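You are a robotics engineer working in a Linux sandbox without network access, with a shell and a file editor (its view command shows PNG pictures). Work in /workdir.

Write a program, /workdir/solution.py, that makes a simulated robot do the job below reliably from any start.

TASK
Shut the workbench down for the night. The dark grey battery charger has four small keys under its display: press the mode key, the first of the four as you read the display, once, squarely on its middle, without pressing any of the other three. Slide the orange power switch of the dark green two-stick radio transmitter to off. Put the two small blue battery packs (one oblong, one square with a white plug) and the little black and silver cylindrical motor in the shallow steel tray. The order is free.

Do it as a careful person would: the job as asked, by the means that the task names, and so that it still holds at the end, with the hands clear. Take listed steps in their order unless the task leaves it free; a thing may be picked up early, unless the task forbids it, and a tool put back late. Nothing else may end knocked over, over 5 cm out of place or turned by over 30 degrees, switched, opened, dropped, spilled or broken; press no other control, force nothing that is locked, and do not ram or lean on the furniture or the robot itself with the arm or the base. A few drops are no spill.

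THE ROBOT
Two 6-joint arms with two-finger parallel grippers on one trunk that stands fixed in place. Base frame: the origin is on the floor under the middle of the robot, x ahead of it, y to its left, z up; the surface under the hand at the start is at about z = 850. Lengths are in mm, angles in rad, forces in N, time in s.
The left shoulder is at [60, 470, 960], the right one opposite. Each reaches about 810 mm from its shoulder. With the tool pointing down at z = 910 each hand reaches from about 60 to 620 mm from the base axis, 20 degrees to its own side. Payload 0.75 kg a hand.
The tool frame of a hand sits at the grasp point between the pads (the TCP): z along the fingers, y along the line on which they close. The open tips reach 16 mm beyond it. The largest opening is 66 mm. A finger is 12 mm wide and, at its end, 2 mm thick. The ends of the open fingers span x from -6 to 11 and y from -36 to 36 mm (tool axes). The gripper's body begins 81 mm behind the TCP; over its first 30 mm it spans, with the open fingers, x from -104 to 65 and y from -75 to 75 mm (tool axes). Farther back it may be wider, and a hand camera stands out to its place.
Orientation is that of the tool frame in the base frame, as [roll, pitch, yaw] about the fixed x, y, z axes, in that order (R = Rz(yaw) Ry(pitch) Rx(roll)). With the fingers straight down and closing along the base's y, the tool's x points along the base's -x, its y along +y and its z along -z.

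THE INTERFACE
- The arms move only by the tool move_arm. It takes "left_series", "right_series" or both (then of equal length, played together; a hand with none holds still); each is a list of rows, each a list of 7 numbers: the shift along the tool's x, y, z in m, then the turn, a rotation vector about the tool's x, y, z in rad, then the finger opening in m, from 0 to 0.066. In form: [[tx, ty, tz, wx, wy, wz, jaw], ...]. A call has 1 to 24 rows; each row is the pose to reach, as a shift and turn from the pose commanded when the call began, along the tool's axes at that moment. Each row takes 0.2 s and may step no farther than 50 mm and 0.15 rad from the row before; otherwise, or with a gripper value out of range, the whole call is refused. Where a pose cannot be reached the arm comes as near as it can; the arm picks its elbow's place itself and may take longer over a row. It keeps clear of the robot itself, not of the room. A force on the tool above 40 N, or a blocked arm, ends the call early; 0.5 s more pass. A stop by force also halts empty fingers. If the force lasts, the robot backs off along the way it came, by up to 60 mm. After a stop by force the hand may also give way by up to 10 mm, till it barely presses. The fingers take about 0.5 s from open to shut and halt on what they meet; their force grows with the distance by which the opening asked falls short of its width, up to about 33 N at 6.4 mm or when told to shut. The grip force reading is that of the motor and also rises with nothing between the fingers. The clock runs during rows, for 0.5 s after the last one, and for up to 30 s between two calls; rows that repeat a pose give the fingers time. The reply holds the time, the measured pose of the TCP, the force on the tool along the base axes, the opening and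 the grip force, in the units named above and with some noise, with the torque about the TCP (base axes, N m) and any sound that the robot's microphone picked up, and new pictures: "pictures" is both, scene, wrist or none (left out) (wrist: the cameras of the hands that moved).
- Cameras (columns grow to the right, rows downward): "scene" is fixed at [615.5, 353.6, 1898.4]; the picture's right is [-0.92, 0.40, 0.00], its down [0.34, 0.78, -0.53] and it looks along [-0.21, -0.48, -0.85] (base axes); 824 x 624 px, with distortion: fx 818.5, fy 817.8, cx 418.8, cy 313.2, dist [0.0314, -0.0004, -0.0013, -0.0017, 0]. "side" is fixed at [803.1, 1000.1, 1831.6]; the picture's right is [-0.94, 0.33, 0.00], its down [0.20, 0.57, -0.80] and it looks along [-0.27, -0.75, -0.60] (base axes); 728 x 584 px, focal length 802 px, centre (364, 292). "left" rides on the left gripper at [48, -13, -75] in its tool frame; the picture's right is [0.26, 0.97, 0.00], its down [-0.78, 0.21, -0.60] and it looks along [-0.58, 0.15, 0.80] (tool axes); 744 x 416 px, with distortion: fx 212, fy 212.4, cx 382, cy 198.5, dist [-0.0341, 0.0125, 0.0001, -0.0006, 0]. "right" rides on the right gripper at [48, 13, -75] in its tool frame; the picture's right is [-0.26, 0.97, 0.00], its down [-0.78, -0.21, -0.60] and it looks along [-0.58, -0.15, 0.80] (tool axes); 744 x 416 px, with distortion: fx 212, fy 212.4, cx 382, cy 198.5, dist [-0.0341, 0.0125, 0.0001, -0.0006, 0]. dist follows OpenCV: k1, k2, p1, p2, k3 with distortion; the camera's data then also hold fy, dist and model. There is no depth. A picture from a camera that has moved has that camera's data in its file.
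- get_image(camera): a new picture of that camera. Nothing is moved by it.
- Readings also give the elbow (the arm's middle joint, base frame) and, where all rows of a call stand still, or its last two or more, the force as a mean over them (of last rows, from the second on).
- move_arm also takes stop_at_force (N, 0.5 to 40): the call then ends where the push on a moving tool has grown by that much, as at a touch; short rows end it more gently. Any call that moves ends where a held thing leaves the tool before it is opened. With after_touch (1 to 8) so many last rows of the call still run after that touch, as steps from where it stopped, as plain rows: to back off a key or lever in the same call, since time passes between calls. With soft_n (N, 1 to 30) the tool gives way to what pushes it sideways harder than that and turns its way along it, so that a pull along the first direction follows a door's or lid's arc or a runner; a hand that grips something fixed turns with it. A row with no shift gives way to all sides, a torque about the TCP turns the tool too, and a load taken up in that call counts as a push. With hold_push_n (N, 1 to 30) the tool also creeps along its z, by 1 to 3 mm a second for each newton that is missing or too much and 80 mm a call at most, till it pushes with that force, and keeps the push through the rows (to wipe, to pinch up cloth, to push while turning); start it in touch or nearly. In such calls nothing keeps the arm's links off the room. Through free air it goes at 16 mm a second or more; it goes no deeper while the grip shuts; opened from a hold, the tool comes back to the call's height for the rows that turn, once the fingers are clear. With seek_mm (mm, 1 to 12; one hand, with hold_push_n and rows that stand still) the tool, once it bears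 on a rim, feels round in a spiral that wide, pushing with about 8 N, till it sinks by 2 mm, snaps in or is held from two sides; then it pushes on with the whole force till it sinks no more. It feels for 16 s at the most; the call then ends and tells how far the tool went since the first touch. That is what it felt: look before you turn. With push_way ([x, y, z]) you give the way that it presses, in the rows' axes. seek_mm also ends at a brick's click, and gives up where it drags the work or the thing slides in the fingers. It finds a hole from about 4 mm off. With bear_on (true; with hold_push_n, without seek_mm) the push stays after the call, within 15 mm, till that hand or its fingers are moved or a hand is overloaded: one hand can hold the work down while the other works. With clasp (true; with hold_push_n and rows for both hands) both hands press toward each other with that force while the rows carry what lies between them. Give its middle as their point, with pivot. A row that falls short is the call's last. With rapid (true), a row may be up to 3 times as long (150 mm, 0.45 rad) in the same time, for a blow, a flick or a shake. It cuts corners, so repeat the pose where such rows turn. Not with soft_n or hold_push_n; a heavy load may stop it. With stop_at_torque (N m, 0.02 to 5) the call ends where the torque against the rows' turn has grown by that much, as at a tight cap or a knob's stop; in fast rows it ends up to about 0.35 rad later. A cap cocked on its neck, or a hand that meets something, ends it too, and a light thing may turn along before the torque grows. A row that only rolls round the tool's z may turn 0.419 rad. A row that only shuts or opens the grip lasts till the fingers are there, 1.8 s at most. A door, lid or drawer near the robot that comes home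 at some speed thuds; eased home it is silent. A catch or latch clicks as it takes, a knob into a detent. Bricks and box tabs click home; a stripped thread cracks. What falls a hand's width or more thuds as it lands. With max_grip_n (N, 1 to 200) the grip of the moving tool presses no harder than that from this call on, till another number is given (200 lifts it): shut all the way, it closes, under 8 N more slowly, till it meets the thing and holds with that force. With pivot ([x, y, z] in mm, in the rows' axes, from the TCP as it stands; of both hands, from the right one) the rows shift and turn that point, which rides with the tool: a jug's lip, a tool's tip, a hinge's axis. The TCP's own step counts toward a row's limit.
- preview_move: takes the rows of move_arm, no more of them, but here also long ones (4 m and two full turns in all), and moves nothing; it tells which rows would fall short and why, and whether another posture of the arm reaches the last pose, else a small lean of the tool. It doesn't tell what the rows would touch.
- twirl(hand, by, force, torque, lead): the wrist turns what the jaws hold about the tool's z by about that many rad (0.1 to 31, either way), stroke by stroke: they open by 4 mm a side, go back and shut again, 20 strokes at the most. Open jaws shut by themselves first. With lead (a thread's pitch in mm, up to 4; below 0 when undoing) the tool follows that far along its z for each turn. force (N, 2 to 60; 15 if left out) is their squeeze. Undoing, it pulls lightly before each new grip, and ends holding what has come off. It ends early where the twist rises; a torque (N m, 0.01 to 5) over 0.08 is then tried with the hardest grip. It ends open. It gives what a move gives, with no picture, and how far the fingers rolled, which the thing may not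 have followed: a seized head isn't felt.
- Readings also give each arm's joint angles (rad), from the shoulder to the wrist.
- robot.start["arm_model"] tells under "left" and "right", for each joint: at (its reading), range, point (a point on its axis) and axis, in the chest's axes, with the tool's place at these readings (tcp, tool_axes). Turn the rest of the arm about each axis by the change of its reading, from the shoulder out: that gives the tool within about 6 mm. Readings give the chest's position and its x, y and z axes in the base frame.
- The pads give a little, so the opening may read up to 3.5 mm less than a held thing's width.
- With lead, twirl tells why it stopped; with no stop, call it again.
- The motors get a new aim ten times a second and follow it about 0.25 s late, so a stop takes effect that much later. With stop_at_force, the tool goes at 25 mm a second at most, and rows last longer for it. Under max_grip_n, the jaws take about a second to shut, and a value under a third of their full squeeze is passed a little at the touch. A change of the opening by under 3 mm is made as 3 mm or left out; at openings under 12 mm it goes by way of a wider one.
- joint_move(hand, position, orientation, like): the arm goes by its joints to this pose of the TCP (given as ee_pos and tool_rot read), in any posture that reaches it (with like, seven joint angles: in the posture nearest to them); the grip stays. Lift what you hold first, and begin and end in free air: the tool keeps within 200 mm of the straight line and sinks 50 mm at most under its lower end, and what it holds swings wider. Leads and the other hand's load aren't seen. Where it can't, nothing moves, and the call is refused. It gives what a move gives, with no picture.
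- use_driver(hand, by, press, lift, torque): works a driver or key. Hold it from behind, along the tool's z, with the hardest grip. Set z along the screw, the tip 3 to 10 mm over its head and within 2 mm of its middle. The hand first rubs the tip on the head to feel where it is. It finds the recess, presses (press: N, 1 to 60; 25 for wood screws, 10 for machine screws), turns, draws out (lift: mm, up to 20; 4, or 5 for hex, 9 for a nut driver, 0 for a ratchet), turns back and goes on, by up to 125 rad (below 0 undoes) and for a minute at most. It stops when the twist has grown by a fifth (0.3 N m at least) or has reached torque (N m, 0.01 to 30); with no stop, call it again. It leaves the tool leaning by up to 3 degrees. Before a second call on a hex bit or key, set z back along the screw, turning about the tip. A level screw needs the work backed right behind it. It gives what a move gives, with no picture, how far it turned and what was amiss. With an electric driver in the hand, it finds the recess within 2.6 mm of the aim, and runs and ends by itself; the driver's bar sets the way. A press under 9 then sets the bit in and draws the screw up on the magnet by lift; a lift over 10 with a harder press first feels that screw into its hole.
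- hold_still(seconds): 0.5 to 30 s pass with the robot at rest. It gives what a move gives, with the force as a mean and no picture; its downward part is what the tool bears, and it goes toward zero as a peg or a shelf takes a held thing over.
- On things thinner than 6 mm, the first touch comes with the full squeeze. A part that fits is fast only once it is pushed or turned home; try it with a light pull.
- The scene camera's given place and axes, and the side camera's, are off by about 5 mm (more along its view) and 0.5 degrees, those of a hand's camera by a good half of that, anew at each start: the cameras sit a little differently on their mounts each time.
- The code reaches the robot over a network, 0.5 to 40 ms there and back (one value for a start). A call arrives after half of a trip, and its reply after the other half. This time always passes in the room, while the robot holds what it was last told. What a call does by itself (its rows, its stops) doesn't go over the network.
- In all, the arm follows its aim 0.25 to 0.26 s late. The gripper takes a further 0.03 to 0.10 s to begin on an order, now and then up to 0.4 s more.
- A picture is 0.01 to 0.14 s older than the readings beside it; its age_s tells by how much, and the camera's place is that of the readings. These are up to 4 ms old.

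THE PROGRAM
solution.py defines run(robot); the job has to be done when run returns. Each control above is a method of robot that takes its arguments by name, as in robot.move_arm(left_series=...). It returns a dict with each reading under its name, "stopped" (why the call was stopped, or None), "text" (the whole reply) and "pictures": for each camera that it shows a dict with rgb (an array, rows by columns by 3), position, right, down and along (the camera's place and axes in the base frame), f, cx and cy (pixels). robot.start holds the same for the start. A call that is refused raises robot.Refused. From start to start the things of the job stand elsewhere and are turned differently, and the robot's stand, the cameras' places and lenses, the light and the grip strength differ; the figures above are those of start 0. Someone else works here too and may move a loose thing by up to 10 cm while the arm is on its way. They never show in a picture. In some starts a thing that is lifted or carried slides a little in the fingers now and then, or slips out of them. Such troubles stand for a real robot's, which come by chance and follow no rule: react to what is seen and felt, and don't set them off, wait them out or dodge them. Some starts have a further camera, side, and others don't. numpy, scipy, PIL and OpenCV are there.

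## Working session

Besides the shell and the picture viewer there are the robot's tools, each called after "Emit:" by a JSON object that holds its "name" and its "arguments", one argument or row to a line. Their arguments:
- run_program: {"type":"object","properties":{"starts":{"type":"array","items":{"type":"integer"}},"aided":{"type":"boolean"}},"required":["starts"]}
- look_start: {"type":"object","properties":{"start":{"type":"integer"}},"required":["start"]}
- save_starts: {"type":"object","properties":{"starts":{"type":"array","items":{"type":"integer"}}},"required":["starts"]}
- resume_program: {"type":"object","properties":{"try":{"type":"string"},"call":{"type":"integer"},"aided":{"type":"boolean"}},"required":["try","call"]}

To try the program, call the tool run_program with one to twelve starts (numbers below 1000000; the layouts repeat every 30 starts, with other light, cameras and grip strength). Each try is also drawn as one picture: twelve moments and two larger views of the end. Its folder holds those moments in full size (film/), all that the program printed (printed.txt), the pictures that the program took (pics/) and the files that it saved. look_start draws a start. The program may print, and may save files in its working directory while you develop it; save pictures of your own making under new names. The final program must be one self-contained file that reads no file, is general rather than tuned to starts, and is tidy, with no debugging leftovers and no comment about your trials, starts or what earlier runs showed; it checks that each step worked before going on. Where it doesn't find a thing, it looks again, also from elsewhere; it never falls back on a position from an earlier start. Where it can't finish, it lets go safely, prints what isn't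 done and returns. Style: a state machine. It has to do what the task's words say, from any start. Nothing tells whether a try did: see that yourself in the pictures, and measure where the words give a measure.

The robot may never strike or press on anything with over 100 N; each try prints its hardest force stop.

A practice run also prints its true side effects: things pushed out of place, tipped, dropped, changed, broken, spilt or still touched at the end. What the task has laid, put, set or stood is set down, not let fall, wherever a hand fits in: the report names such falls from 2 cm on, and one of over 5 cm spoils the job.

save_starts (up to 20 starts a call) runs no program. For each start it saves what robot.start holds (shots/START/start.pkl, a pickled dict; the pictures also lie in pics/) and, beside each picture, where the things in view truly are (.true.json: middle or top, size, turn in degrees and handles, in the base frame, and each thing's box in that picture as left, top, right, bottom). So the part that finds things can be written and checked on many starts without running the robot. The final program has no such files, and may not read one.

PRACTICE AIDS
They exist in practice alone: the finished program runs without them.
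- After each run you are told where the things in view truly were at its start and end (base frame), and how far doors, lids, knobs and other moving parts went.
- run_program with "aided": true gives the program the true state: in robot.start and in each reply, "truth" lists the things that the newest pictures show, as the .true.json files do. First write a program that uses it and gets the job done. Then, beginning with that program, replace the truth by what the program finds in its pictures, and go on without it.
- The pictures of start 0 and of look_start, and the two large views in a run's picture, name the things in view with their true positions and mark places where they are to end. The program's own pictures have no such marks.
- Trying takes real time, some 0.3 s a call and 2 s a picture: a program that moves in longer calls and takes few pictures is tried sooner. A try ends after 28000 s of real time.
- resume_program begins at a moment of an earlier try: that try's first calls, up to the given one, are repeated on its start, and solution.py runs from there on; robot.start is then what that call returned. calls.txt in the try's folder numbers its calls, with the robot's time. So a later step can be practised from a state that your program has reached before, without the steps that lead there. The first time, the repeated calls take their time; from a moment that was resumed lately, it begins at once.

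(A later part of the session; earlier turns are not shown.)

```bash
cd /workdir/dev; cat p1_*.py p2_*.py
```

```text
"""Shuts the workbench down: packs and motor into the tray, transmitter off, charger mode key pressed.

Lengths are in mm and angles in rad, in the base frame. The arms are soft and their readings are some degrees
off, so the program first calibrates them on the bench top's mottling and then works from the hand cameras.
"""
from contextlib import suppress
from dataclasses import dataclass
from functools import lru_cache

import cv2
import numpy as np
from scipy import ndimage
from scipy.optimize import least_squares, lsq_linear
from scipy.spatial.transform import Rotation

BENCH_Z, MAT_Z = 850.0, 855.0
UP = np.array([0.0, 0.0, 1.0])
OPEN = 66.0
TIP = 16.0
deg = np.radians


class Trouble(Exception):
    """A step did not work out."""


# ---------------------------------------------------------------------------------------------- geometry

def turn(axis, angle):
    """Rotation matrices about x, y or z (axis 0, 1, 2), for any array of angles."""
    angle = np.asarray(angle, float)
    a, b = (axis + 1) % 3, (axis + 2) % 3
    R = np.zeros(angle.shape + (3, 3))
    R[..., axis, axis] = 1
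    R[..., a, a] = R[..., b, b] = np.cos(angle)
    R[..., b, a], R[..., a, b] = np.sin(angle), -np.sin(angle)
    return R


def flipped(R):
    return np.swapaxes(R, -1, -2)


def unit(v):
    return v / np.linalg.norm(v, axis=-1, keepdims=True)


def short_of(wanted, have):
    return np.maximum(0, wanted - have)


def angle_between(ways, way):
    """In degrees."""
    return np.degrees(np.arccos(np.clip(unit(ways) @ unit(way), -1, 1)))


def away_from(places, others, distance):
    """Which places are farther than a distance from all the others, as seen from above."""
    return np.all([np.ones(places.shape[:-1]), *(np.linalg.norm((places - other)[..., :2], axis=-1) > distance
                                                 for other in others)], axis=0)


def squared_up(axes):
    """The rotation matrix whose columns are nearest to the three given axes."""
    u, _, vt = np.linalg.svd(np.array(axes, float).T)
    return u @ vt


def combinations(*values):
    return [v.ravel() for v in np.meshgrid(*values, indexing="ij")]


def tool_frame(heading, lean, roll):
    """Tool axes that lean from straight down toward a heading, and are then rolled about the fingers."""
    return turn(2, heading) @ turn(1, np.pi - np.asarray(lean)) @ turn(2, roll)


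def block(middle, size):
    """The corners of a box."""
    return np.array(middle, float) + np.stack(combinations(*[[-s / 2, s / 2] for s in size]), 1)


def box_surface(middle, size, pitch):
    grid = np.stack(combinations(*[np.linspace(-s / 2, s / 2, int(s / pitch) + 2) for s in size]), 1)
    return grid[np.isclose(np.abs(grid), np.array(size) / 2).any(1)] + middle


class Chain:
    """Kinematics of one arm: waist, shoulder, elbow and a roll-pitch-roll wrist, zero when stretched along x."""

    def __init__(self, model, chest):
        used = [0, 1, 3, 4, 5, 6]
        points = np.array(model["point"])[used] + chest
        tcp = np.array(model["tcp"]) + chest
        self.shoulder = points[1]
        self.upper, self.fore, self.hand = np.linalg.norm(np.diff([*points[[1, 2, 4]], tcp], axis=0), axis=1)
        angles = self.inverse(squared_up(model["tool_axes"]), tcp)
        sense = np.sign((self.joint_axes(angles)[0] * np.array(model["axis"])[used]).sum(1))
        ends = angles + sense * (np.array(model["range"])[used].T - np.array(model["at"])[used])
        self.low, self.high = ends.min(0), ends.max(0)

    def links(self, q):
        """Elbow, wrist, tool axes and TCP."""
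        upper = turn(2, q[..., 0]) @ turn(1, q[..., 1])
        fore = upper @ turn(1, q[..., 2])
        R = fore @ turn(0, q[..., 3]) @ turn(1, q[..., 4]) @ turn(0, q[..., 5]) @ turn(1, np.pi / 2)
        elbow = self.shoulder + self.upper * upper[..., 0]
        wrist = elbow + self.fore * fore[..., 0]
        return elbow, wrist, R, wrist + self.hand * R[..., 2]

    def forward(self, q):
        return self.links(q)[2:]

    def inverse(self, R, tcp):
        """Joint angles with the elbow up; NaN where the pose is out of reach."""
        d = tcp - self.hand * R[..., 2] - self.shoulder
        cosine = ((d ** 2).sum(-1) - self.upper ** 2 - self.fore ** 2) / (2 * self.upper * self.fore)
        bend = np.arccos(np.where(np.abs(cosine) <= 1, cosine, np.nan))
        waist = np.arctan2(d[..., 1], d[..., 0])
        pitch = (-np.arctan2(d[..., 2], np.hypot(d[..., 0], d[..., 1]))
                 - np.arctan2(self.fore * np.sin(bend), self.upper + self.fore * np.cos(bend)))
        M = flipped(turn(2, waist) @ turn(1, pitch + bend)) @ R @ turn(1, -np.pi / 2)
        return np.stack([waist, pitch, bend, np.arctan2(M[..., 1, 0], -M[..., 2, 0]),
                         np.arccos(np.clip(M[..., 0, 0], -1, 1)), np.arctan2(M[..., 0, 1], M[..., 0, 2])], -1)

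    def joint_axes(self, q):
        """Each joint's axis, and a point on it."""
        elbow, wrist, R, _ = self.links(q)
        side = turn(2, q[0])[:, 1]
        across = (turn(2, q[0]) @ turn(1, q[1] + q[2]) @ turn(0, q[3]))[:, 1]
        axes = np.array([UP, side, side, unit(wrist - elbow), across, R[:, 2]])
        return axes, np.array([self.shoulder, self.shoulder, elbow, wrist, wrist, wrist])

    def levers(self, q, point):
        """How a point that rides on the hand moves with each joint (6 x 3)."""
        axes, origins = self.joint_axes(q)
        return np.cross(axes, point - origins)


# ---------------------------------------------------------------------------------------------- the hand

# Height along the tool's z, least and greatest x, and thickness of a finger.
FINGER_SECTIONS = np.array([(16, -2.5, 8.5, 1.5), (0, -8, 12, 8), (-25, -18, 18, 17), (-40, -27, 29, 27),
                            (-55, -27, 29, 27), (-74, -19, 19, 27)], float)
# Middle and size of the boxes that hold the gripper's body.
BODY_BOXES = [((0, 0, -90), (38, 150, 18)), ((0, 0, -97), (66, 110, 4)), ((-3, 0, -117), (52, 48, 40)),
              ((-78, 0, -120), (52, 44, 42)), ((-42, 0, -127), (30, 22, 20)), ((0, 0, -176), (40, 52, 80)),
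              ((54, 0, -82), (20, 46, 20))]
BODY = np.vstack([box_surface(*box, pitch=20) for box in BODY_BOXES])
PAD = np.array([3, 0, TIP])


def finger_points(opening, side, z=np.linspace(-74, TIP, 13)):
    """Points on one finger's outline in tool axes."""
    back, front, thick = (np.interp(-z, -FINGER_SECTIONS[:, 0], FINGER_SECTIONS[:, k]) for k in (1, 2, 3))
    return np.vstack([np.c_[back + a * (front - back), side * (opening / 2 + b * thick), z]
                      for a in (0, 0.5, 1) for b in (0, 1)])


def hand_points(opening, lowest=TIP):
    """Points on the whole hand, down to a given height along the fingers."""
    return np.vstack([BODY, *(finger_points(opening, side, np.linspace(-74, lowest, 7)) for side in (1, -1))])


def tip_points(opening):
    return np.vstack([finger_points(opening, side, np.linspace(-20, TIP, 7)) for side in (1, -1)])


# ---------------------------------------------------------------------------------------------- pictures

def grown(mask, radius):
    kernel = cv2.getStructuringElement(cv2.MORPH_ELLIPSE, (2 * abs(radius) + 1,) * 2)
    return (cv2.dilate if radius > 0 else cv2.erode)(mask.astype(np.uint8), kernel) > 0


def blur(image, sigma):
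    return cv2.GaussianBlur(np.asarray(image, np.float32), (0, 0), sigma)


def sample(image, pixels):
    """Image values at a two-dimensional array of pixel places; zero outside the image."""
    return cv2.remap(np.asarray(image, np.float32), pixels.astype(np.float32), None, cv2.INTER_LINEAR)


class View:
    """A hand camera's picture with its colour classes, placed by the arm's present calibration."""

    def __init__(self, arm, picture):
        self.arm, self.angles = arm, arm.read
        self.rgb = np.asarray(picture["rgb"])
        self.focal = np.array([picture["f"], picture.get("fy", picture["f"])])
        self.middle = np.array([picture["cx"], picture["cy"]])
        self.distortion = np.array(picture.get("dist", np.zeros(5)), float)
        self.place()
        self.clear = ~grown(self.own_hand(arm.opening), 3)
        red, green, warm, cool = self.colours()
        self.bench = (warm > 0.27) & (warm < 1.15) & (np.abs(cool + 0.02) < 0.16) & (red > 3.4)
        self.mat = (warm < -0.25) & (cool > 0) & (cool < -0.55 * warm) & (green > 4.1)

    def colours(self):
        """The logarithms of red and green, and by how much those of red and of blue exceed that of green."""
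        red, green, blue = np.log(blur(self.rgb, 0.7) + 4).transpose(2, 0, 1)
        return red, green, red - green, blue - green

    @lru_cache(maxsize=16)
    def cues(self):
        """Pictures that are about 0.5 where a certain kind of surface shows, and less elsewhere."""
        red, green, warm, cool = self.colours()
        bright = np.maximum(red, green)
        around = np.log(cv2.medianBlur(self.rgb, 15) + np.float32(4))
        on_grey = grown((np.ptp(around, axis=2) < 0.22) & (around[..., 1] < 4.95), -1)
        tint = (warm - around[..., 0] + around[..., 1]) * on_grey
        colour = blur(self.rgb[..., 0], 0.7) - blur(self.rgb[..., 1], 0.7)
        usual = np.subtract(*cv2.medianBlur(self.rgb, 61).astype(np.float32).transpose(2, 0, 1)[:2])
        faded = np.clip(1.3 - 1.5 * np.abs(colour) / np.maximum(np.abs(usual), 35), 0, 1)
        cues = {"ground": (self.bench | self.mat) - 0.5,
                "blue": ((cool > 0.3) & (cool > -0.9 * warm)) - 0.5,
                "steel": ((np.abs(cool) < 0.3) & (np.abs(warm) < 0.27)) - 0.5,
                "metal": faded * (np.abs(cool) < 0.3) * np.where(bright < 5.1, 1, 0.5) - 0.5,
                "red": np.clip(2 * warm, 0, 1) - 0.5,
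                "orange": ((warm > 0.45) & (cool < -0.2) & (red > 4.6)) - 0.5,
                "pale": np.clip(np.minimum(red, green) - 4.55, -0.5, 0.5),
                "grey": on_grey - 0.5,
                "print": np.clip(bright - around[..., :2].max(2), -0.1, 0.6) * on_grey,
                "red print": np.clip(4 * tint, -0.3, 0.6),
                "green print": np.clip(-4 * tint, -0.3, 0.6)}
        return {name: cue.astype(np.float16) for name, cue in cues.items()}

    def place(self):
        self.axes, self.position = self.arm.camera_pose(self.angles, self.arm.error)

    def own_hand(self, opening):
        R, tcp = self.arm.chain.forward(self.angles + self.arm.error[:6])
        mask = np.zeros(self.rgb.shape[:2], np.uint8)
        for side in (1, -1):
            local = (finger_points(opening, side) @ R.T + tcp - self.position) @ self.axes
            outline = self.to_pixels(local[local[:, 2] > 5]).clip(-3000, 3000)
            cv2.fillConvexPoly(mask, cv2.convexHull(outline.astype(np.int32)), 1)
        return mask

    def to_pixels(self, local):
        x, y = local[..., 0] / local[..., 2], local[..., 1] / local[..., 2]
        k1, k2, p1, p2, k3 = self.distortion
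        r2 = x * x + y * y
        gain = 1 + r2 * (k1 + r2 * (k2 + r2 * k3))
        return np.stack([x * gain + 2 * p1 * x * y + p2 * (r2 + 2 * x * x),
                         y * gain + 2 * p2 * x * y + p1 * (r2 + 2 * y * y)], -1) * self.focal + self.middle

    def project(self, points):
        """Pixel places of points; those far outside the field of view fall off the picture."""
        local = (points - self.position) @ self.axes
        outside = np.hypot(local[..., 0], local[..., 1]) > 2.4 * local[..., 2]
        local[outside] = UP
        pixels = self.to_pixels(local)
        pixels[outside] = -50
        return pixels

    def sharpness(self, points):
        """How large level patches at these places show, compared with one right under the camera at 200 mm."""
        way = self.position - points
        return np.maximum(way[..., 2], 0) / np.linalg.norm(way, axis=-1) ** 3 * 200 ** 2

    def sees(self, points):
        """Which of a list of points are in the picture and not behind the fingers."""
        return sample(self.clear, self.project(np.atleast_2d(points))[None])[0] > 0.99


# ---------------------------------------------------------------------------------------------- calibration

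class Calibration:
    """Finds each arm's joint offsets and camera seat, so that all its views of the bench's mottling agree."""

    SPREAD = np.r_[deg([1.2, 0.4, 0.4, 3, 3, 3, 0.3, 0.3, 0.3]), 2.5, 2.5, 2.5]
    CELL, PATCH, PLENTY = 1.5, 14, 60
    PLANE = np.stack([*np.meshgrid(np.arange(200, 640, CELL), np.arange(-680, 680, CELL))], -1)
    PLANE = np.concatenate([PLANE, np.full_like(PLANE[..., :1], BENCH_Z)], -1)

    def __init__(self, arms):
        self.arms, self.views, self.textures, self.pairs = arms, [], [], []

    def add(self, view, search):
        """Takes in a new view, unless there are plenty."""
        if len(self.views) >= self.PLENTY:
            return
        self.views.append(view)
        self.textures.append(self.texture(view))
        if self.tie(len(self.views) - 1, search):
            self.solve()
            self.textures[-1] = self.texture(view)
            if search > 10:
                self.textures = [self.texture(v) for v in self.views]

    def polish(self):
        """Matches all views afresh, now that they nearly agree; tells the mean mismatch in rad."""
        self.textures = [self.texture(v) for v in self.views]
        self.pairs = []
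        for index in range(len(self.views)):
            self.tie(index, 6)
        return self.solve() if self.pairs else np.inf

    def texture(self, view):
        """The mottling as seen from above, evened out in contrast, and where it is known."""
        height = view.position[2] - BENCH_Z
        pixels = view.project(self.PLANE)
        known = sample(grown(view.bench & view.clear, -3), pixels) > 0.99
        known &= np.linalg.norm(self.PLANE - view.position, axis=-1) < 2.6 * height
        linear = view.rgb.astype(np.float32) ** 2.2
        pigment = np.log(np.maximum(linear[..., 0] - linear[..., 1], 50))
        flat = sample(blur(pigment, max(0.8, 130 / height)), pixels)

        def mean(image, sigma):
            return blur(image * known, sigma) / np.maximum(blur(known, sigma), 1e-3)

        detail = (mean(flat, 1) - mean(flat, 4)) * known
        return detail / (np.sqrt(mean(detail ** 2, 6)) + 2e-3), known

    def tie(self, index, search):
        known = self.textures[index][1]
        overlap = [(known & other[1]).sum() for other in self.textures[:index]]
        ties = 0
        for other in np.argsort(overlap)[::-1][:4]:
            found = self.match(self.textures[index], self.textures[other], search)
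            if len(found):
                found = found[np.linspace(0, len(found) - 1, min(len(found), 30)).astype(int)]
                rays = [unit((self.PLANE[0, 0] + np.c_[cells * self.CELL, np.zeros(len(cells))] - view.position)
                             @ view.axes) for cells, view in ((found[:, :2], self.views[index]),
                                                              (found[:, 2:], self.views[other]))]
                self.pairs.append((np.tile([index, other], (len(found), 1)), np.stack(rays, 1)))
                ties += len(found)
        return ties

    def match(self, first, second, search):
        """Cells of the first texture and the places where they show in the second."""
        half, size = self.PATCH, 2 * self.PATCH + 1
        share = [cv2.blur(known.astype(np.float32), (size, size)) for _, known in (first, second)]
        spots = np.argwhere(((share[0] > 0.8) & (share[1] > 0.6))[half:-half:12, half:-half:12]) * 12 + half
        padded, found = np.pad(second[0], search), []
        for r, c in spots[::len(spots) // 150 + 1]:
            score = cv2.matchTemplate(padded[r - half:r + half + 1 + 2 * search, c - half:c + half + 1 + 2 * search],
                                      first[0][r - half:r + half + 1, c - half:c + half + 1], cv2.TM_CCORR) / size ** 2
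            _, best, _, (i, j) = cv2.minMaxLoc(score)
            if best > 0.35 and 0 < min(i, j) and max(i, j) < 2 * search:
                di, dj = (0.5 * (a - b) / min(a - 2 * best + b, -1e-6)
                          for a, b in (score[j, [i - 1, i + 1]], score[[j - 1, j + 1], i]))
                found.append((c, r, c + i + di - search, r + j + dj - search))
        found = np.array(found).reshape(-1, 4)
        if len(found) >= 10:
            _, agree = cv2.findHomography(found[:, :2], found[:, 2:], cv2.RANSAC, 1.0)
            if agree is not None and agree.sum() >= max(10, 0.25 * len(found)):
                return found[agree.ravel() > 0]
        return found[:0]

    def solve(self):
        which, rays = (np.concatenate(part) for part in zip(*self.pairs))
        angles = np.array([view.angles for view in self.views])
        owned = [np.array([view.arm is arm for view in self.views]) for arm in self.arms]

        def mismatch(scaled):
            axes, position = np.zeros((len(angles), 3, 3)), np.zeros((len(angles), 3))
            for arm, own, error in zip(self.arms, owned, scaled.reshape(len(self.arms), -1) * self.SPREAD):
                axes[own], position[own] = arm.camera_pose(angles[own], error)
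            way, origin = np.einsum("nkij,nkj->nki", axes[which], rays), position[which]
            reach = (BENCH_Z - origin[..., 2]) / np.minimum(way[..., 2], -0.05)
            hit = origin + way * reach[..., None]
            return (hit[:, 0, :2] - hit[:, 1, :2]) / reach.mean(1, keepdims=True)

        def residual(scaled):
            miss = mismatch(scaled).ravel() / 0.003
            return np.r_[miss / (1 + miss ** 2) ** 0.25, scaled]

        fit = least_squares(residual, np.ravel([arm.error / self.SPREAD for arm in self.arms]),
                            method="lm", ftol=1e-4, diff_step=None)
        for arm, error in zip(self.arms, fit.x.reshape(len(self.arms), -1) * self.SPREAD):
            arm.error = error
        for view in self.views:
            view.place()
        return np.median(np.linalg.norm(mismatch(fit.x), axis=1))


# ---------------------------------------------------------------------------------------------- free space

class Room:
    """What stands on the bench: the space through which no view has seen the bare bench or the mat."""

    CELL, CEILING = 5.0, BENCH_Z + 215
    CORNER = np.array([252.5, -647.5, BENCH_Z + 7.5])
    SHAPE = (124, 240, 42)

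    def __init__(self):
        self.cells = (np.indices(self.SHAPE).transpose(1, 2, 3, 0) * self.CELL + self.CORNER).astype(np.float32)
        self.free = np.zeros(self.SHAPE, bool)
        self.hidden = np.zeros(self.SHAPE, np.uint8)
        self.solid = self.field = None
        self.things, self.fixtures = {}, {}

    def carve(self, view):
        ground = grown(grown(view.bench | view.mat, -2), 1)
        left = ~self.free
        u, v = np.rint(view.project(self.cells[left])).astype(int).T
        inside = (u >= 0) & (u < ground.shape[1]) & (v >= 0) & (v < ground.shape[0])
        u, v = u * inside, v * inside
        seen = inside & view.clear[v, u]
        self.free[left] = seen & ground[v, u]
        self.hidden[left] += seen

    def note(self, name, fit, boxes):
        """Puts a recognised thing's own boxes in the place of its rough hull."""
        self.things[name] = fit, np.array(boxes, float)
        low, high = (extreme(np.vstack([block(*box) for box in boxes]), axis=0) for extreme in (np.min, np.max))
        top = high[2] + (high - low)[:2].min()
        own = fit.to_own(self.cells)
        self.free |= ((own > low - 12) & (own < np.r_[high[:2], top] + 12)).all(-1)

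    def fill(self, name, points):
        """Puts a large thing's own surface in the place of its hull, which spreads the more the higher it reaches."""
        filled = np.zeros(self.SHAPE, bool)
        filled[tuple(np.rint((points - self.CORNER) / self.CELL).astype(int).clip(0, np.array(self.SHAPE) - 1).T)] = 1
        aside = ndimage.distance_transform_edt(~filled.any(2))[..., None] * self.CELL
        shadow = aside < 8 + 1.5 * short_of(self.cells[0, 0, :, 2], BENCH_Z + 35)
        self.fixtures[name] = ndimage.binary_fill_holes(filled), shadow

    def update(self):
        hull = ~self.free & (self.hidden >= 3) & ~np.any([shadow for _, shadow in self.fixtures.values()], axis=0)
        near_edge = ndimage.median_filter(self.free[..., 0].argmax(0), 61)
        hull[np.arange(self.SHAPE[0])[:, None] <= near_edge + 1] = False  # no bench shows behind the space before it
        if "car" in self.fixtures:
            for level in range(1, self.SHAPE[2]):  # nothing else on the bench overhangs much
                hull[..., level] &= grown(hull[..., level - 1], level % 2)
        self.solid = np.any([hull, *(filled for filled, _ in self.fixtures.values())], axis=0)
        depth = np.where(self.solid, 0.5 - ndimage.distance_transform_cdt(self.solid),
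                         ndimage.distance_transform_edt(~self.solid) - 0.5)
        self.field = depth.astype(np.float32) * self.CELL

    def distance(self, points, ignore=None):
        """How far points are from the nearest thing; before the first look, from the height the hands start at."""
        if self.field is None:
            return points[..., 2] - self.CEILING
        flat = points.reshape(-1, 3)
        index = (flat - self.CORNER) / self.CELL
        inside = np.clip(index, 0, np.array(self.SHAPE) - 1)
        gap = ndimage.map_coordinates(self.field, inside.T, order=1)
        beyond = np.linalg.norm(index - inside, axis=-1) * self.CELL
        gap = np.where(beyond > 0, np.hypot(np.maximum(gap, 0), beyond), gap)
        low = np.flatnonzero(flat[:, 2] < BENCH_Z + 110)
        for name, (fit, boxes) in self.things.items():
            if name != ignore:
                near = low[np.abs(flat[low, :2] - fit.position[:2]).max(1, initial=0) < boxes[:, 1].max() / 2 + 70]
                out = np.abs(fit.to_own(flat[near])[:, None] - boxes[:, 0]) - boxes[:, 1] / 2
                signed = np.linalg.norm(np.maximum(out, 0), axis=-1) + np.minimum(out.max(-1), 0)
                gap[near] = np.minimum(gap[near], signed.min(1))
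        return gap.reshape(points.shape[:-1])
```

```bash
cd /workdir/dev; cat p3_*.py
```

```text
# ---------------------------------------------------------------------------------------------- motion

# The robot leaves up to a millimetre of a move undone till the next one; a small roll to and fro makes it finish.
WIGGLE = np.array([0, 0, 0, 0, 0, 0.026])


class Stopped(Trouble):
    """The robot ended a move early."""


def crowding(gaps):
    """A cost that grows with every point that comes near something; about the worst shortfall from 25 mm."""
    return np.cbrt((short_of(25, gaps) ** 3).sum(-1))


class Friction:
    """Learns how far each joint comes to rest from its command, by posture and by the way it last turned."""

    SAG = np.array([0, 0.010, 0.005, 0, 0, 0])
    BAND = np.array([0.003, 0.018, 0.010, 0.004, 0.004, 0.005])

    def __init__(self):
        self.seen = []

    def note(self, q, way, lag):
        self.seen = self.seen[-79:] + [(q, way, lag)]

    def lag(self, q, way):
        """Reading less command, for rows of joint angles and of the ways (1 or -1) that the joints turn."""
        lag = self.SAG - self.BAND * way
        if not self.seen:
            return lag
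        old_q, old_way, old_lag = map(np.array, zip(*self.seen))
        age = np.arange(len(old_q), 0, -1.0)
        all_q, all_way, all_age = np.r_[old_q, q], np.r_[old_way, way], np.r_[age, np.zeros(len(q))]
        apart = (((all_q[:, None] - old_q) * [0.5, 1, 1, 1, 0.7, 0.4]) ** 2).sum(-1)
        alike = 1 + 0.5 * np.exp(-apart) + 0.08 * np.exp(-10 * apart - np.abs(all_age[:, None] - age) / 3)
        for j in range(6):
            used = np.flatnonzero(old_way[:, j])
            kernel = alike[:, used] * (1 + all_way[:, j, None] * old_way[used, j])
            surprise = old_lag[used, j] - self.SAG[j] + self.BAND[j] * old_way[used, j]
            lag[:, j] += kernel[len(old_q):] @ np.linalg.solve(kernel[used] + 0.05 * np.eye(len(used)), surprise)
        return lag


class Arm:
    """One arm, moved in calibrated joint angles with the joints' friction allowed for."""

    def __init__(self, robot, side, room):
        self.robot, self.side, self.room = robot, side, room
        self.chain = Chain(robot.start["arm_model"][side], np.round(robot.start["chest position"]))
        self.friction = Friction()
        self.error, self.way, self.clicks = np.zeros(12), np.zeros(6), 0
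        self.take(robot.start)
        self.sent, self.jaw = self.read, self.opening
        R, tcp = self.chain.forward(self.read)
        camera = robot.start["pictures"][side]
        self.seat_axes = R.T @ squared_up([camera[k] for k in ("right", "down", "along")])
        self.seat = R.T @ (np.array(camera["position"]) - tcp)

    def take(self, reply):
        self.reply, self.opening = reply, reply[self.side + "_opening"]
        self.clicks += str(reply.get("heard")).count("click")
        R = Rotation.from_euler("xyz", reply[self.side + "_tool_rot"]).as_matrix()
        self.read = self.chain.inverse(R, np.array(reply[self.side + "_ee_pos"]))

    @property
    def q(self):
        return self.read + self.error[:6]

    def point(self, on_tool):
        R, tcp = self.chain.forward(self.q)
        return tcp + R @ on_tool

    def camera_pose(self, angles, error):
        R, tcp = self.chain.forward(angles + error[:6])
        return R @ cv2.Rodrigues(error[6:9])[0] @ self.seat_axes, tcp + R @ (self.seat + error[9:])

    def posture(self, R, tcp):
        """Joint angles for poses of the tool; NaN where the arm would be strained."""
        q = self.chain.inverse(R, tcp)
        read = q - self.error[:6]
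        good = ((read > self.chain.low + 0.07) & (read < self.chain.high - 0.07)).all(-1)
        good &= (read[..., 2] > 0.36) & (read[..., 2] < 2.5) & (np.abs(read[..., 3]) < 1.5) & (read[..., 4] > 0.22)
        return np.where(good[..., None], q, np.nan)

    def gaps(self, q, points, ignore=None, floor=BENCH_Z):
        """How far the given points of the hand, and points of the forearm, are from the bench and what is on it."""
        elbow, wrist, R, tcp = self.chain.links(q)
        hand = points @ flipped(R) + tcp[..., None, :]
        forearm = elbow[..., None, :] + np.linspace(0, 1, 21)[:, None] * (wrist - elbow)[..., None, :]
        return np.concatenate([np.minimum(self.room.distance(hand, ignore), hand[..., 2] - floor),
                               self.room.distance(forearm) - 26], axis=-1)

    def clearance(self, q, points, ignore=None):
        return self.gaps(q, points, ignore).min(-1)

    def anchor(self):
        """Gives the arm an absolute command that holds it where it is, for the rows that follow to start from."""
        self.sent = self.read - self.friction.lag(self.q[None], np.zeros((1, 6)))[0] * [0, 1, 0, 0, 0, 0]
        R, tcp = self.chain.forward(self.sent)
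        self.take(self.robot.joint_move(hand=self.side, position=tcp.tolist(),
                                        orientation=Rotation.from_matrix(R).as_euler("xyz").tolist(),
                                        like=list(map(float, self.reply[self.side + "_joint angles"]))))

    def strides(self, path, pace):
        """The length of each step of a path, in rows."""
        R, tcp = self.chain.forward(path)
        turned = Rotation.from_matrix(flipped(R[:-1]) @ R[1:]).magnitude()
        return np.maximum(np.linalg.norm(np.diff(tcp, axis=0), axis=1) / pace, turned / 0.145)

    def send(self, commands, **options):
        """Plays commanded joint angles, one row each."""
        commands = np.vstack([self.sent, commands])
        pace = 140 if options.get("rapid") else 48
        while (long := np.flatnonzero(self.strides(commands, pace) > 1)).size:
            commands = np.insert(commands, long + 1, (commands[long] + commands[long + 1]) / 2, axis=0)
        pictures = options.pop("pictures", "none")
        for first in range(1, len(commands), 24):
            batch = commands[first:first + 24]
            (R0, tcp0), (R, tcp) = self.chain.forward(self.sent), self.chain.forward(batch)
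            rows = np.c_[(tcp - tcp0) @ R0 / 1000, Rotation.from_matrix(R0.T @ R).as_rotvec(),
                         np.full(len(batch), min(self.jaw, OPEN) / 1000)]
            self.take(self.robot.move_arm(**{self.side + "_series": rows.tolist()}, **options,
                                          pictures=pictures if first + 24 >= len(commands) else "none"))
            self.sent = batch[-1]
            if self.reply["stopped"]:
                why = self.reply["stopped"]
                self.anchor()
                raise Stopped(why)

    def commands(self, path, pace):
        """Rows for a close-spaced path of joint angles, at most pace mm apart, and the way each joint turns last."""
        path = np.vstack([self.q, path])
        length = np.r_[0, np.cumsum(self.strides(path, pace) + 1e-9)]
        speed = np.ones(int(length[-1] * 1.04) + 2)
        speed[0], speed[-1] = 0.6, 0.35
        marks = np.r_[0, np.cumsum(speed)] / speed.sum() * length[-1]
        rows = np.stack([np.interp(marks, length, joint) for joint in path.T], 1)
        way = np.zeros_like(rows)
        for k, step in enumerate(np.diff(rows, axis=0)):
            way[k + 1] = np.where(np.abs(step) > 1e-4, np.sign(step), way[k])
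        way = way[1:] * (np.ptp(rows, axis=0) > 0.001)
        return np.where(way == 0, self.sent, rows[1:] - self.error[:6] - self.friction.lag(rows[1:], way)), way[-1]

    def follow(self, path, pace=40.0, free=True, **options):
        """Moves along a path; a move that ends in free air teaches the friction model."""
        commands, way = self.commands(path, pace)
        self.way = np.where(way == 0, self.way, way)
        self.send(np.vstack([commands, commands[-1] + WIGGLE * free, commands[-1]]), **options)
        if free:
            self.friction.note(self.q, way, self.read - self.sent)

    def folding(self, q, points):
        """Postures by which a nearly stretched arm rises and then bends its elbow, if there is room for that.

        Shoulder and elbow always turn the same way: against each other, their friction would read as a large force.
        """
        bend = 0.9 - q[2]
        lifted = q - [0, 0.7 * bend + 0.08, 0.02, 0, 0, 0]
        corners = np.array([q, lifted, lifted + [0, 0.03, bend, 0, 0, 0]])
        gaps = self.clearance(np.linspace(corners[:-1], corners[1:], 20), points)
        return corners if bend > 0.1 and gaps.min() > min(gaps[0, 0] - 3, 15) else corners[:1]

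    def travel(self, goal, **options):
        """Goes to a posture through free air."""
        if np.isnan(goal).any():
            raise Trouble("a pose is out of reach")
        points = hand_points(max(self.jaw, self.opening))
        for corner in self.folding(self.q, points)[1:]:
            self.swing(corner)
        *corners, folded = self.folding(goal, points)
        path = self.route(folded, points)
        pace = 40 if self.clearance(path, points).min() > 20 else 20
        self.follow(path, pace, **({} if corners else options))
        for corner in corners[:0:-1]:
            self.swing(corner)
        if corners:
            self.swing(goal, **options)

    def swing(self, goal, **options):
        self.follow(np.linspace(self.q, goal, 12)[1:], 25, **options)

    def ease(self, goal, way, **options):
        """A swing in which shoulder and elbow both turn down (way 1) or both up (-1), if only a little."""
        goal = goal.copy()
        goal[1:3] += way * short_of(0.004, way * (goal - self.q)[1:3])
        self.swing(goal, **options)

    def route(self, goal, points):
        """The least crowded of some paths to a posture that rise and swing aside at either end."""
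        def leg(start, end):
            steps = int(np.abs((end - start) * [1, 1, 0.7, 0.3, 0.3, 0.2]).max() / 0.015) + 2
            path = np.linspace(start, end, steps)[1:]
            return path, (crowding(self.gaps(path, points)) ** 3).sum() + 3 * len(path)

        detours = (0, 0), (0, 0.12), (0, 0.28), (0, 0.45), (0.1, 0.15), (-0.1, 0.15), (0.16, 0.3), (-0.16, 0.3)
        detours = np.array([(aside, -up, 0, 0, 0, 0) for aside, up in detours])
        outs, ins = [leg(self.q, self.q + by) for by in detours], [leg(goal + by, goal) for by in detours]
        best, lowest = None, np.inf
        for a, b in sorted(np.ndindex(len(outs), len(ins)), key=lambda pair: outs[pair[0]][1] + ins[pair[1]][1]):
            if outs[a][1] + ins[b][1] < lowest:
                legs = outs[a], leg(self.q + detours[a], goal + detours[b]), ins[b]
                if (cost := sum(part[1] for part in legs)) < lowest:
                    best, lowest = np.vstack([part[0] for part in legs]), cost
        return best

    def straight(self, R, tcp):
        """The path on which the TCP goes straight to a place while the tool turns evenly to the given axes."""
        R0, start = self.chain.forward(self.q)
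        share = np.linspace(0, 1, 25)[1:, None]
        axes = R0 @ Rotation.from_rotvec(share * Rotation.from_matrix(R0.T @ R).as_rotvec()).as_matrix()
        path = self.chain.inverse(axes, start + share * (tcp - start))
        if np.isnan(path).any() or np.abs(np.diff(path, axis=0)).max() > 0.5:
            raise Trouble("a straight move is out of reach")
        return path

    def line(self, R, tcp, pace, **options):
        self.follow(self.straight(R, tcp), pace, **options)

    def home_in(self, R, tcp, tolerance, pace=10.0, tries=3, **options):
        """Goes straight to a pose, and corrects till the fingertips are within the tolerance."""
        for _ in range(tries):
            self.line(R, tcp, pace, **options)
            miss = np.linalg.norm(self.point(PAD) - tcp - R @ PAD)
            if miss < tolerance:
                break
        return miss

    def nudge(self, R, on_tool, place, **options):
        """A small step of a point of the tool to a place. It is exact, since none of the large joints turns back."""
        point, large = self.point(on_tool), np.arange(6) < 3
        twist = Rotation.from_matrix(R @ self.chain.forward(self.q)[0].T).as_rotvec()
        step = lsq_linear(np.c_[self.chain.levers(self.q, point), 30 * self.chain.joint_axes(self.q)[0]].T,
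                          np.r_[place - point, 30 * twist], method="bvls",
                          bounds=(np.where(large & (self.way > 0), 0, -1), np.where(large & (self.way < 0), 0, 1))).x
        way = np.where(np.abs(step) > 0.002, np.sign(step), self.way)
        command = self.sent + step + 0.6 * Friction.BAND * (way - self.way)
        self.way = way
        rows = np.linspace(self.sent, command, int(np.linalg.norm(place - point) / 6) + 2)[1:-1]
        self.send([*rows, command + WIGGLE, command - WIGGLE, command], **options)

    def sink(self, depth, pace):
        """Lowers the command straight down. The arm's softness makes a light push of what lies beyond a touch."""
        R, tcp = self.chain.forward(self.sent)
        commands = self.chain.inverse(R, tcp - np.linspace(0, depth, max(round(depth / pace), 1) + 1)[1:, None] * UP)
        if np.isnan(commands).any():
            raise Trouble("the stroke is out of reach")
        self.send(commands)

    def unload(self):
        """Ends a downward push at once: a jerk frees the shoulder from its friction and lifts the hand by 25 mm."""
        self.send([np.r_[self.sent[0], self.read[1:] - [jerk, 0.02, 0, 0, 0]] for jerk in (0.11, 0.07)], rapid=True)

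    def draw_back(self, distance):
        """Takes the hand away from what it was at: along the fingers, upward or in between, as there is room."""
        R, tcp = self.chain.forward(self.q)
        goals = self.chain.inverse(R, tcp + distance * unit(np.linspace(-R[:, 2], UP, 5)))
        paths = [np.linspace(self.q, goal, 12)[1:] for goal in (*goals, self.q - [0, distance / 600, 0, 0, 0, 0])
                 if not np.isnan(goal).any()]
        self.follow(min(paths, key=lambda path: crowding(self.gaps(path, hand_points(self.opening))).sum()), 12)

    def shift(self, by, pace=20.0, **options):
        R, tcp = self.chain.forward(self.q)
        self.line(R, tcp + by, pace, **options)

    def grip(self, opening, **options):
        self.jaw = opening
        self.send(np.tile(self.sent, (4, 1)), **options)

    def view(self):
        """The picture that came with the last move, or else a new one."""
        pictures = self.reply.get("pictures") or {}
        if self.side not in pictures:
            pictures = self.robot.get_image(camera=self.side)["pictures"]
        return View(self, pictures[self.side])
```

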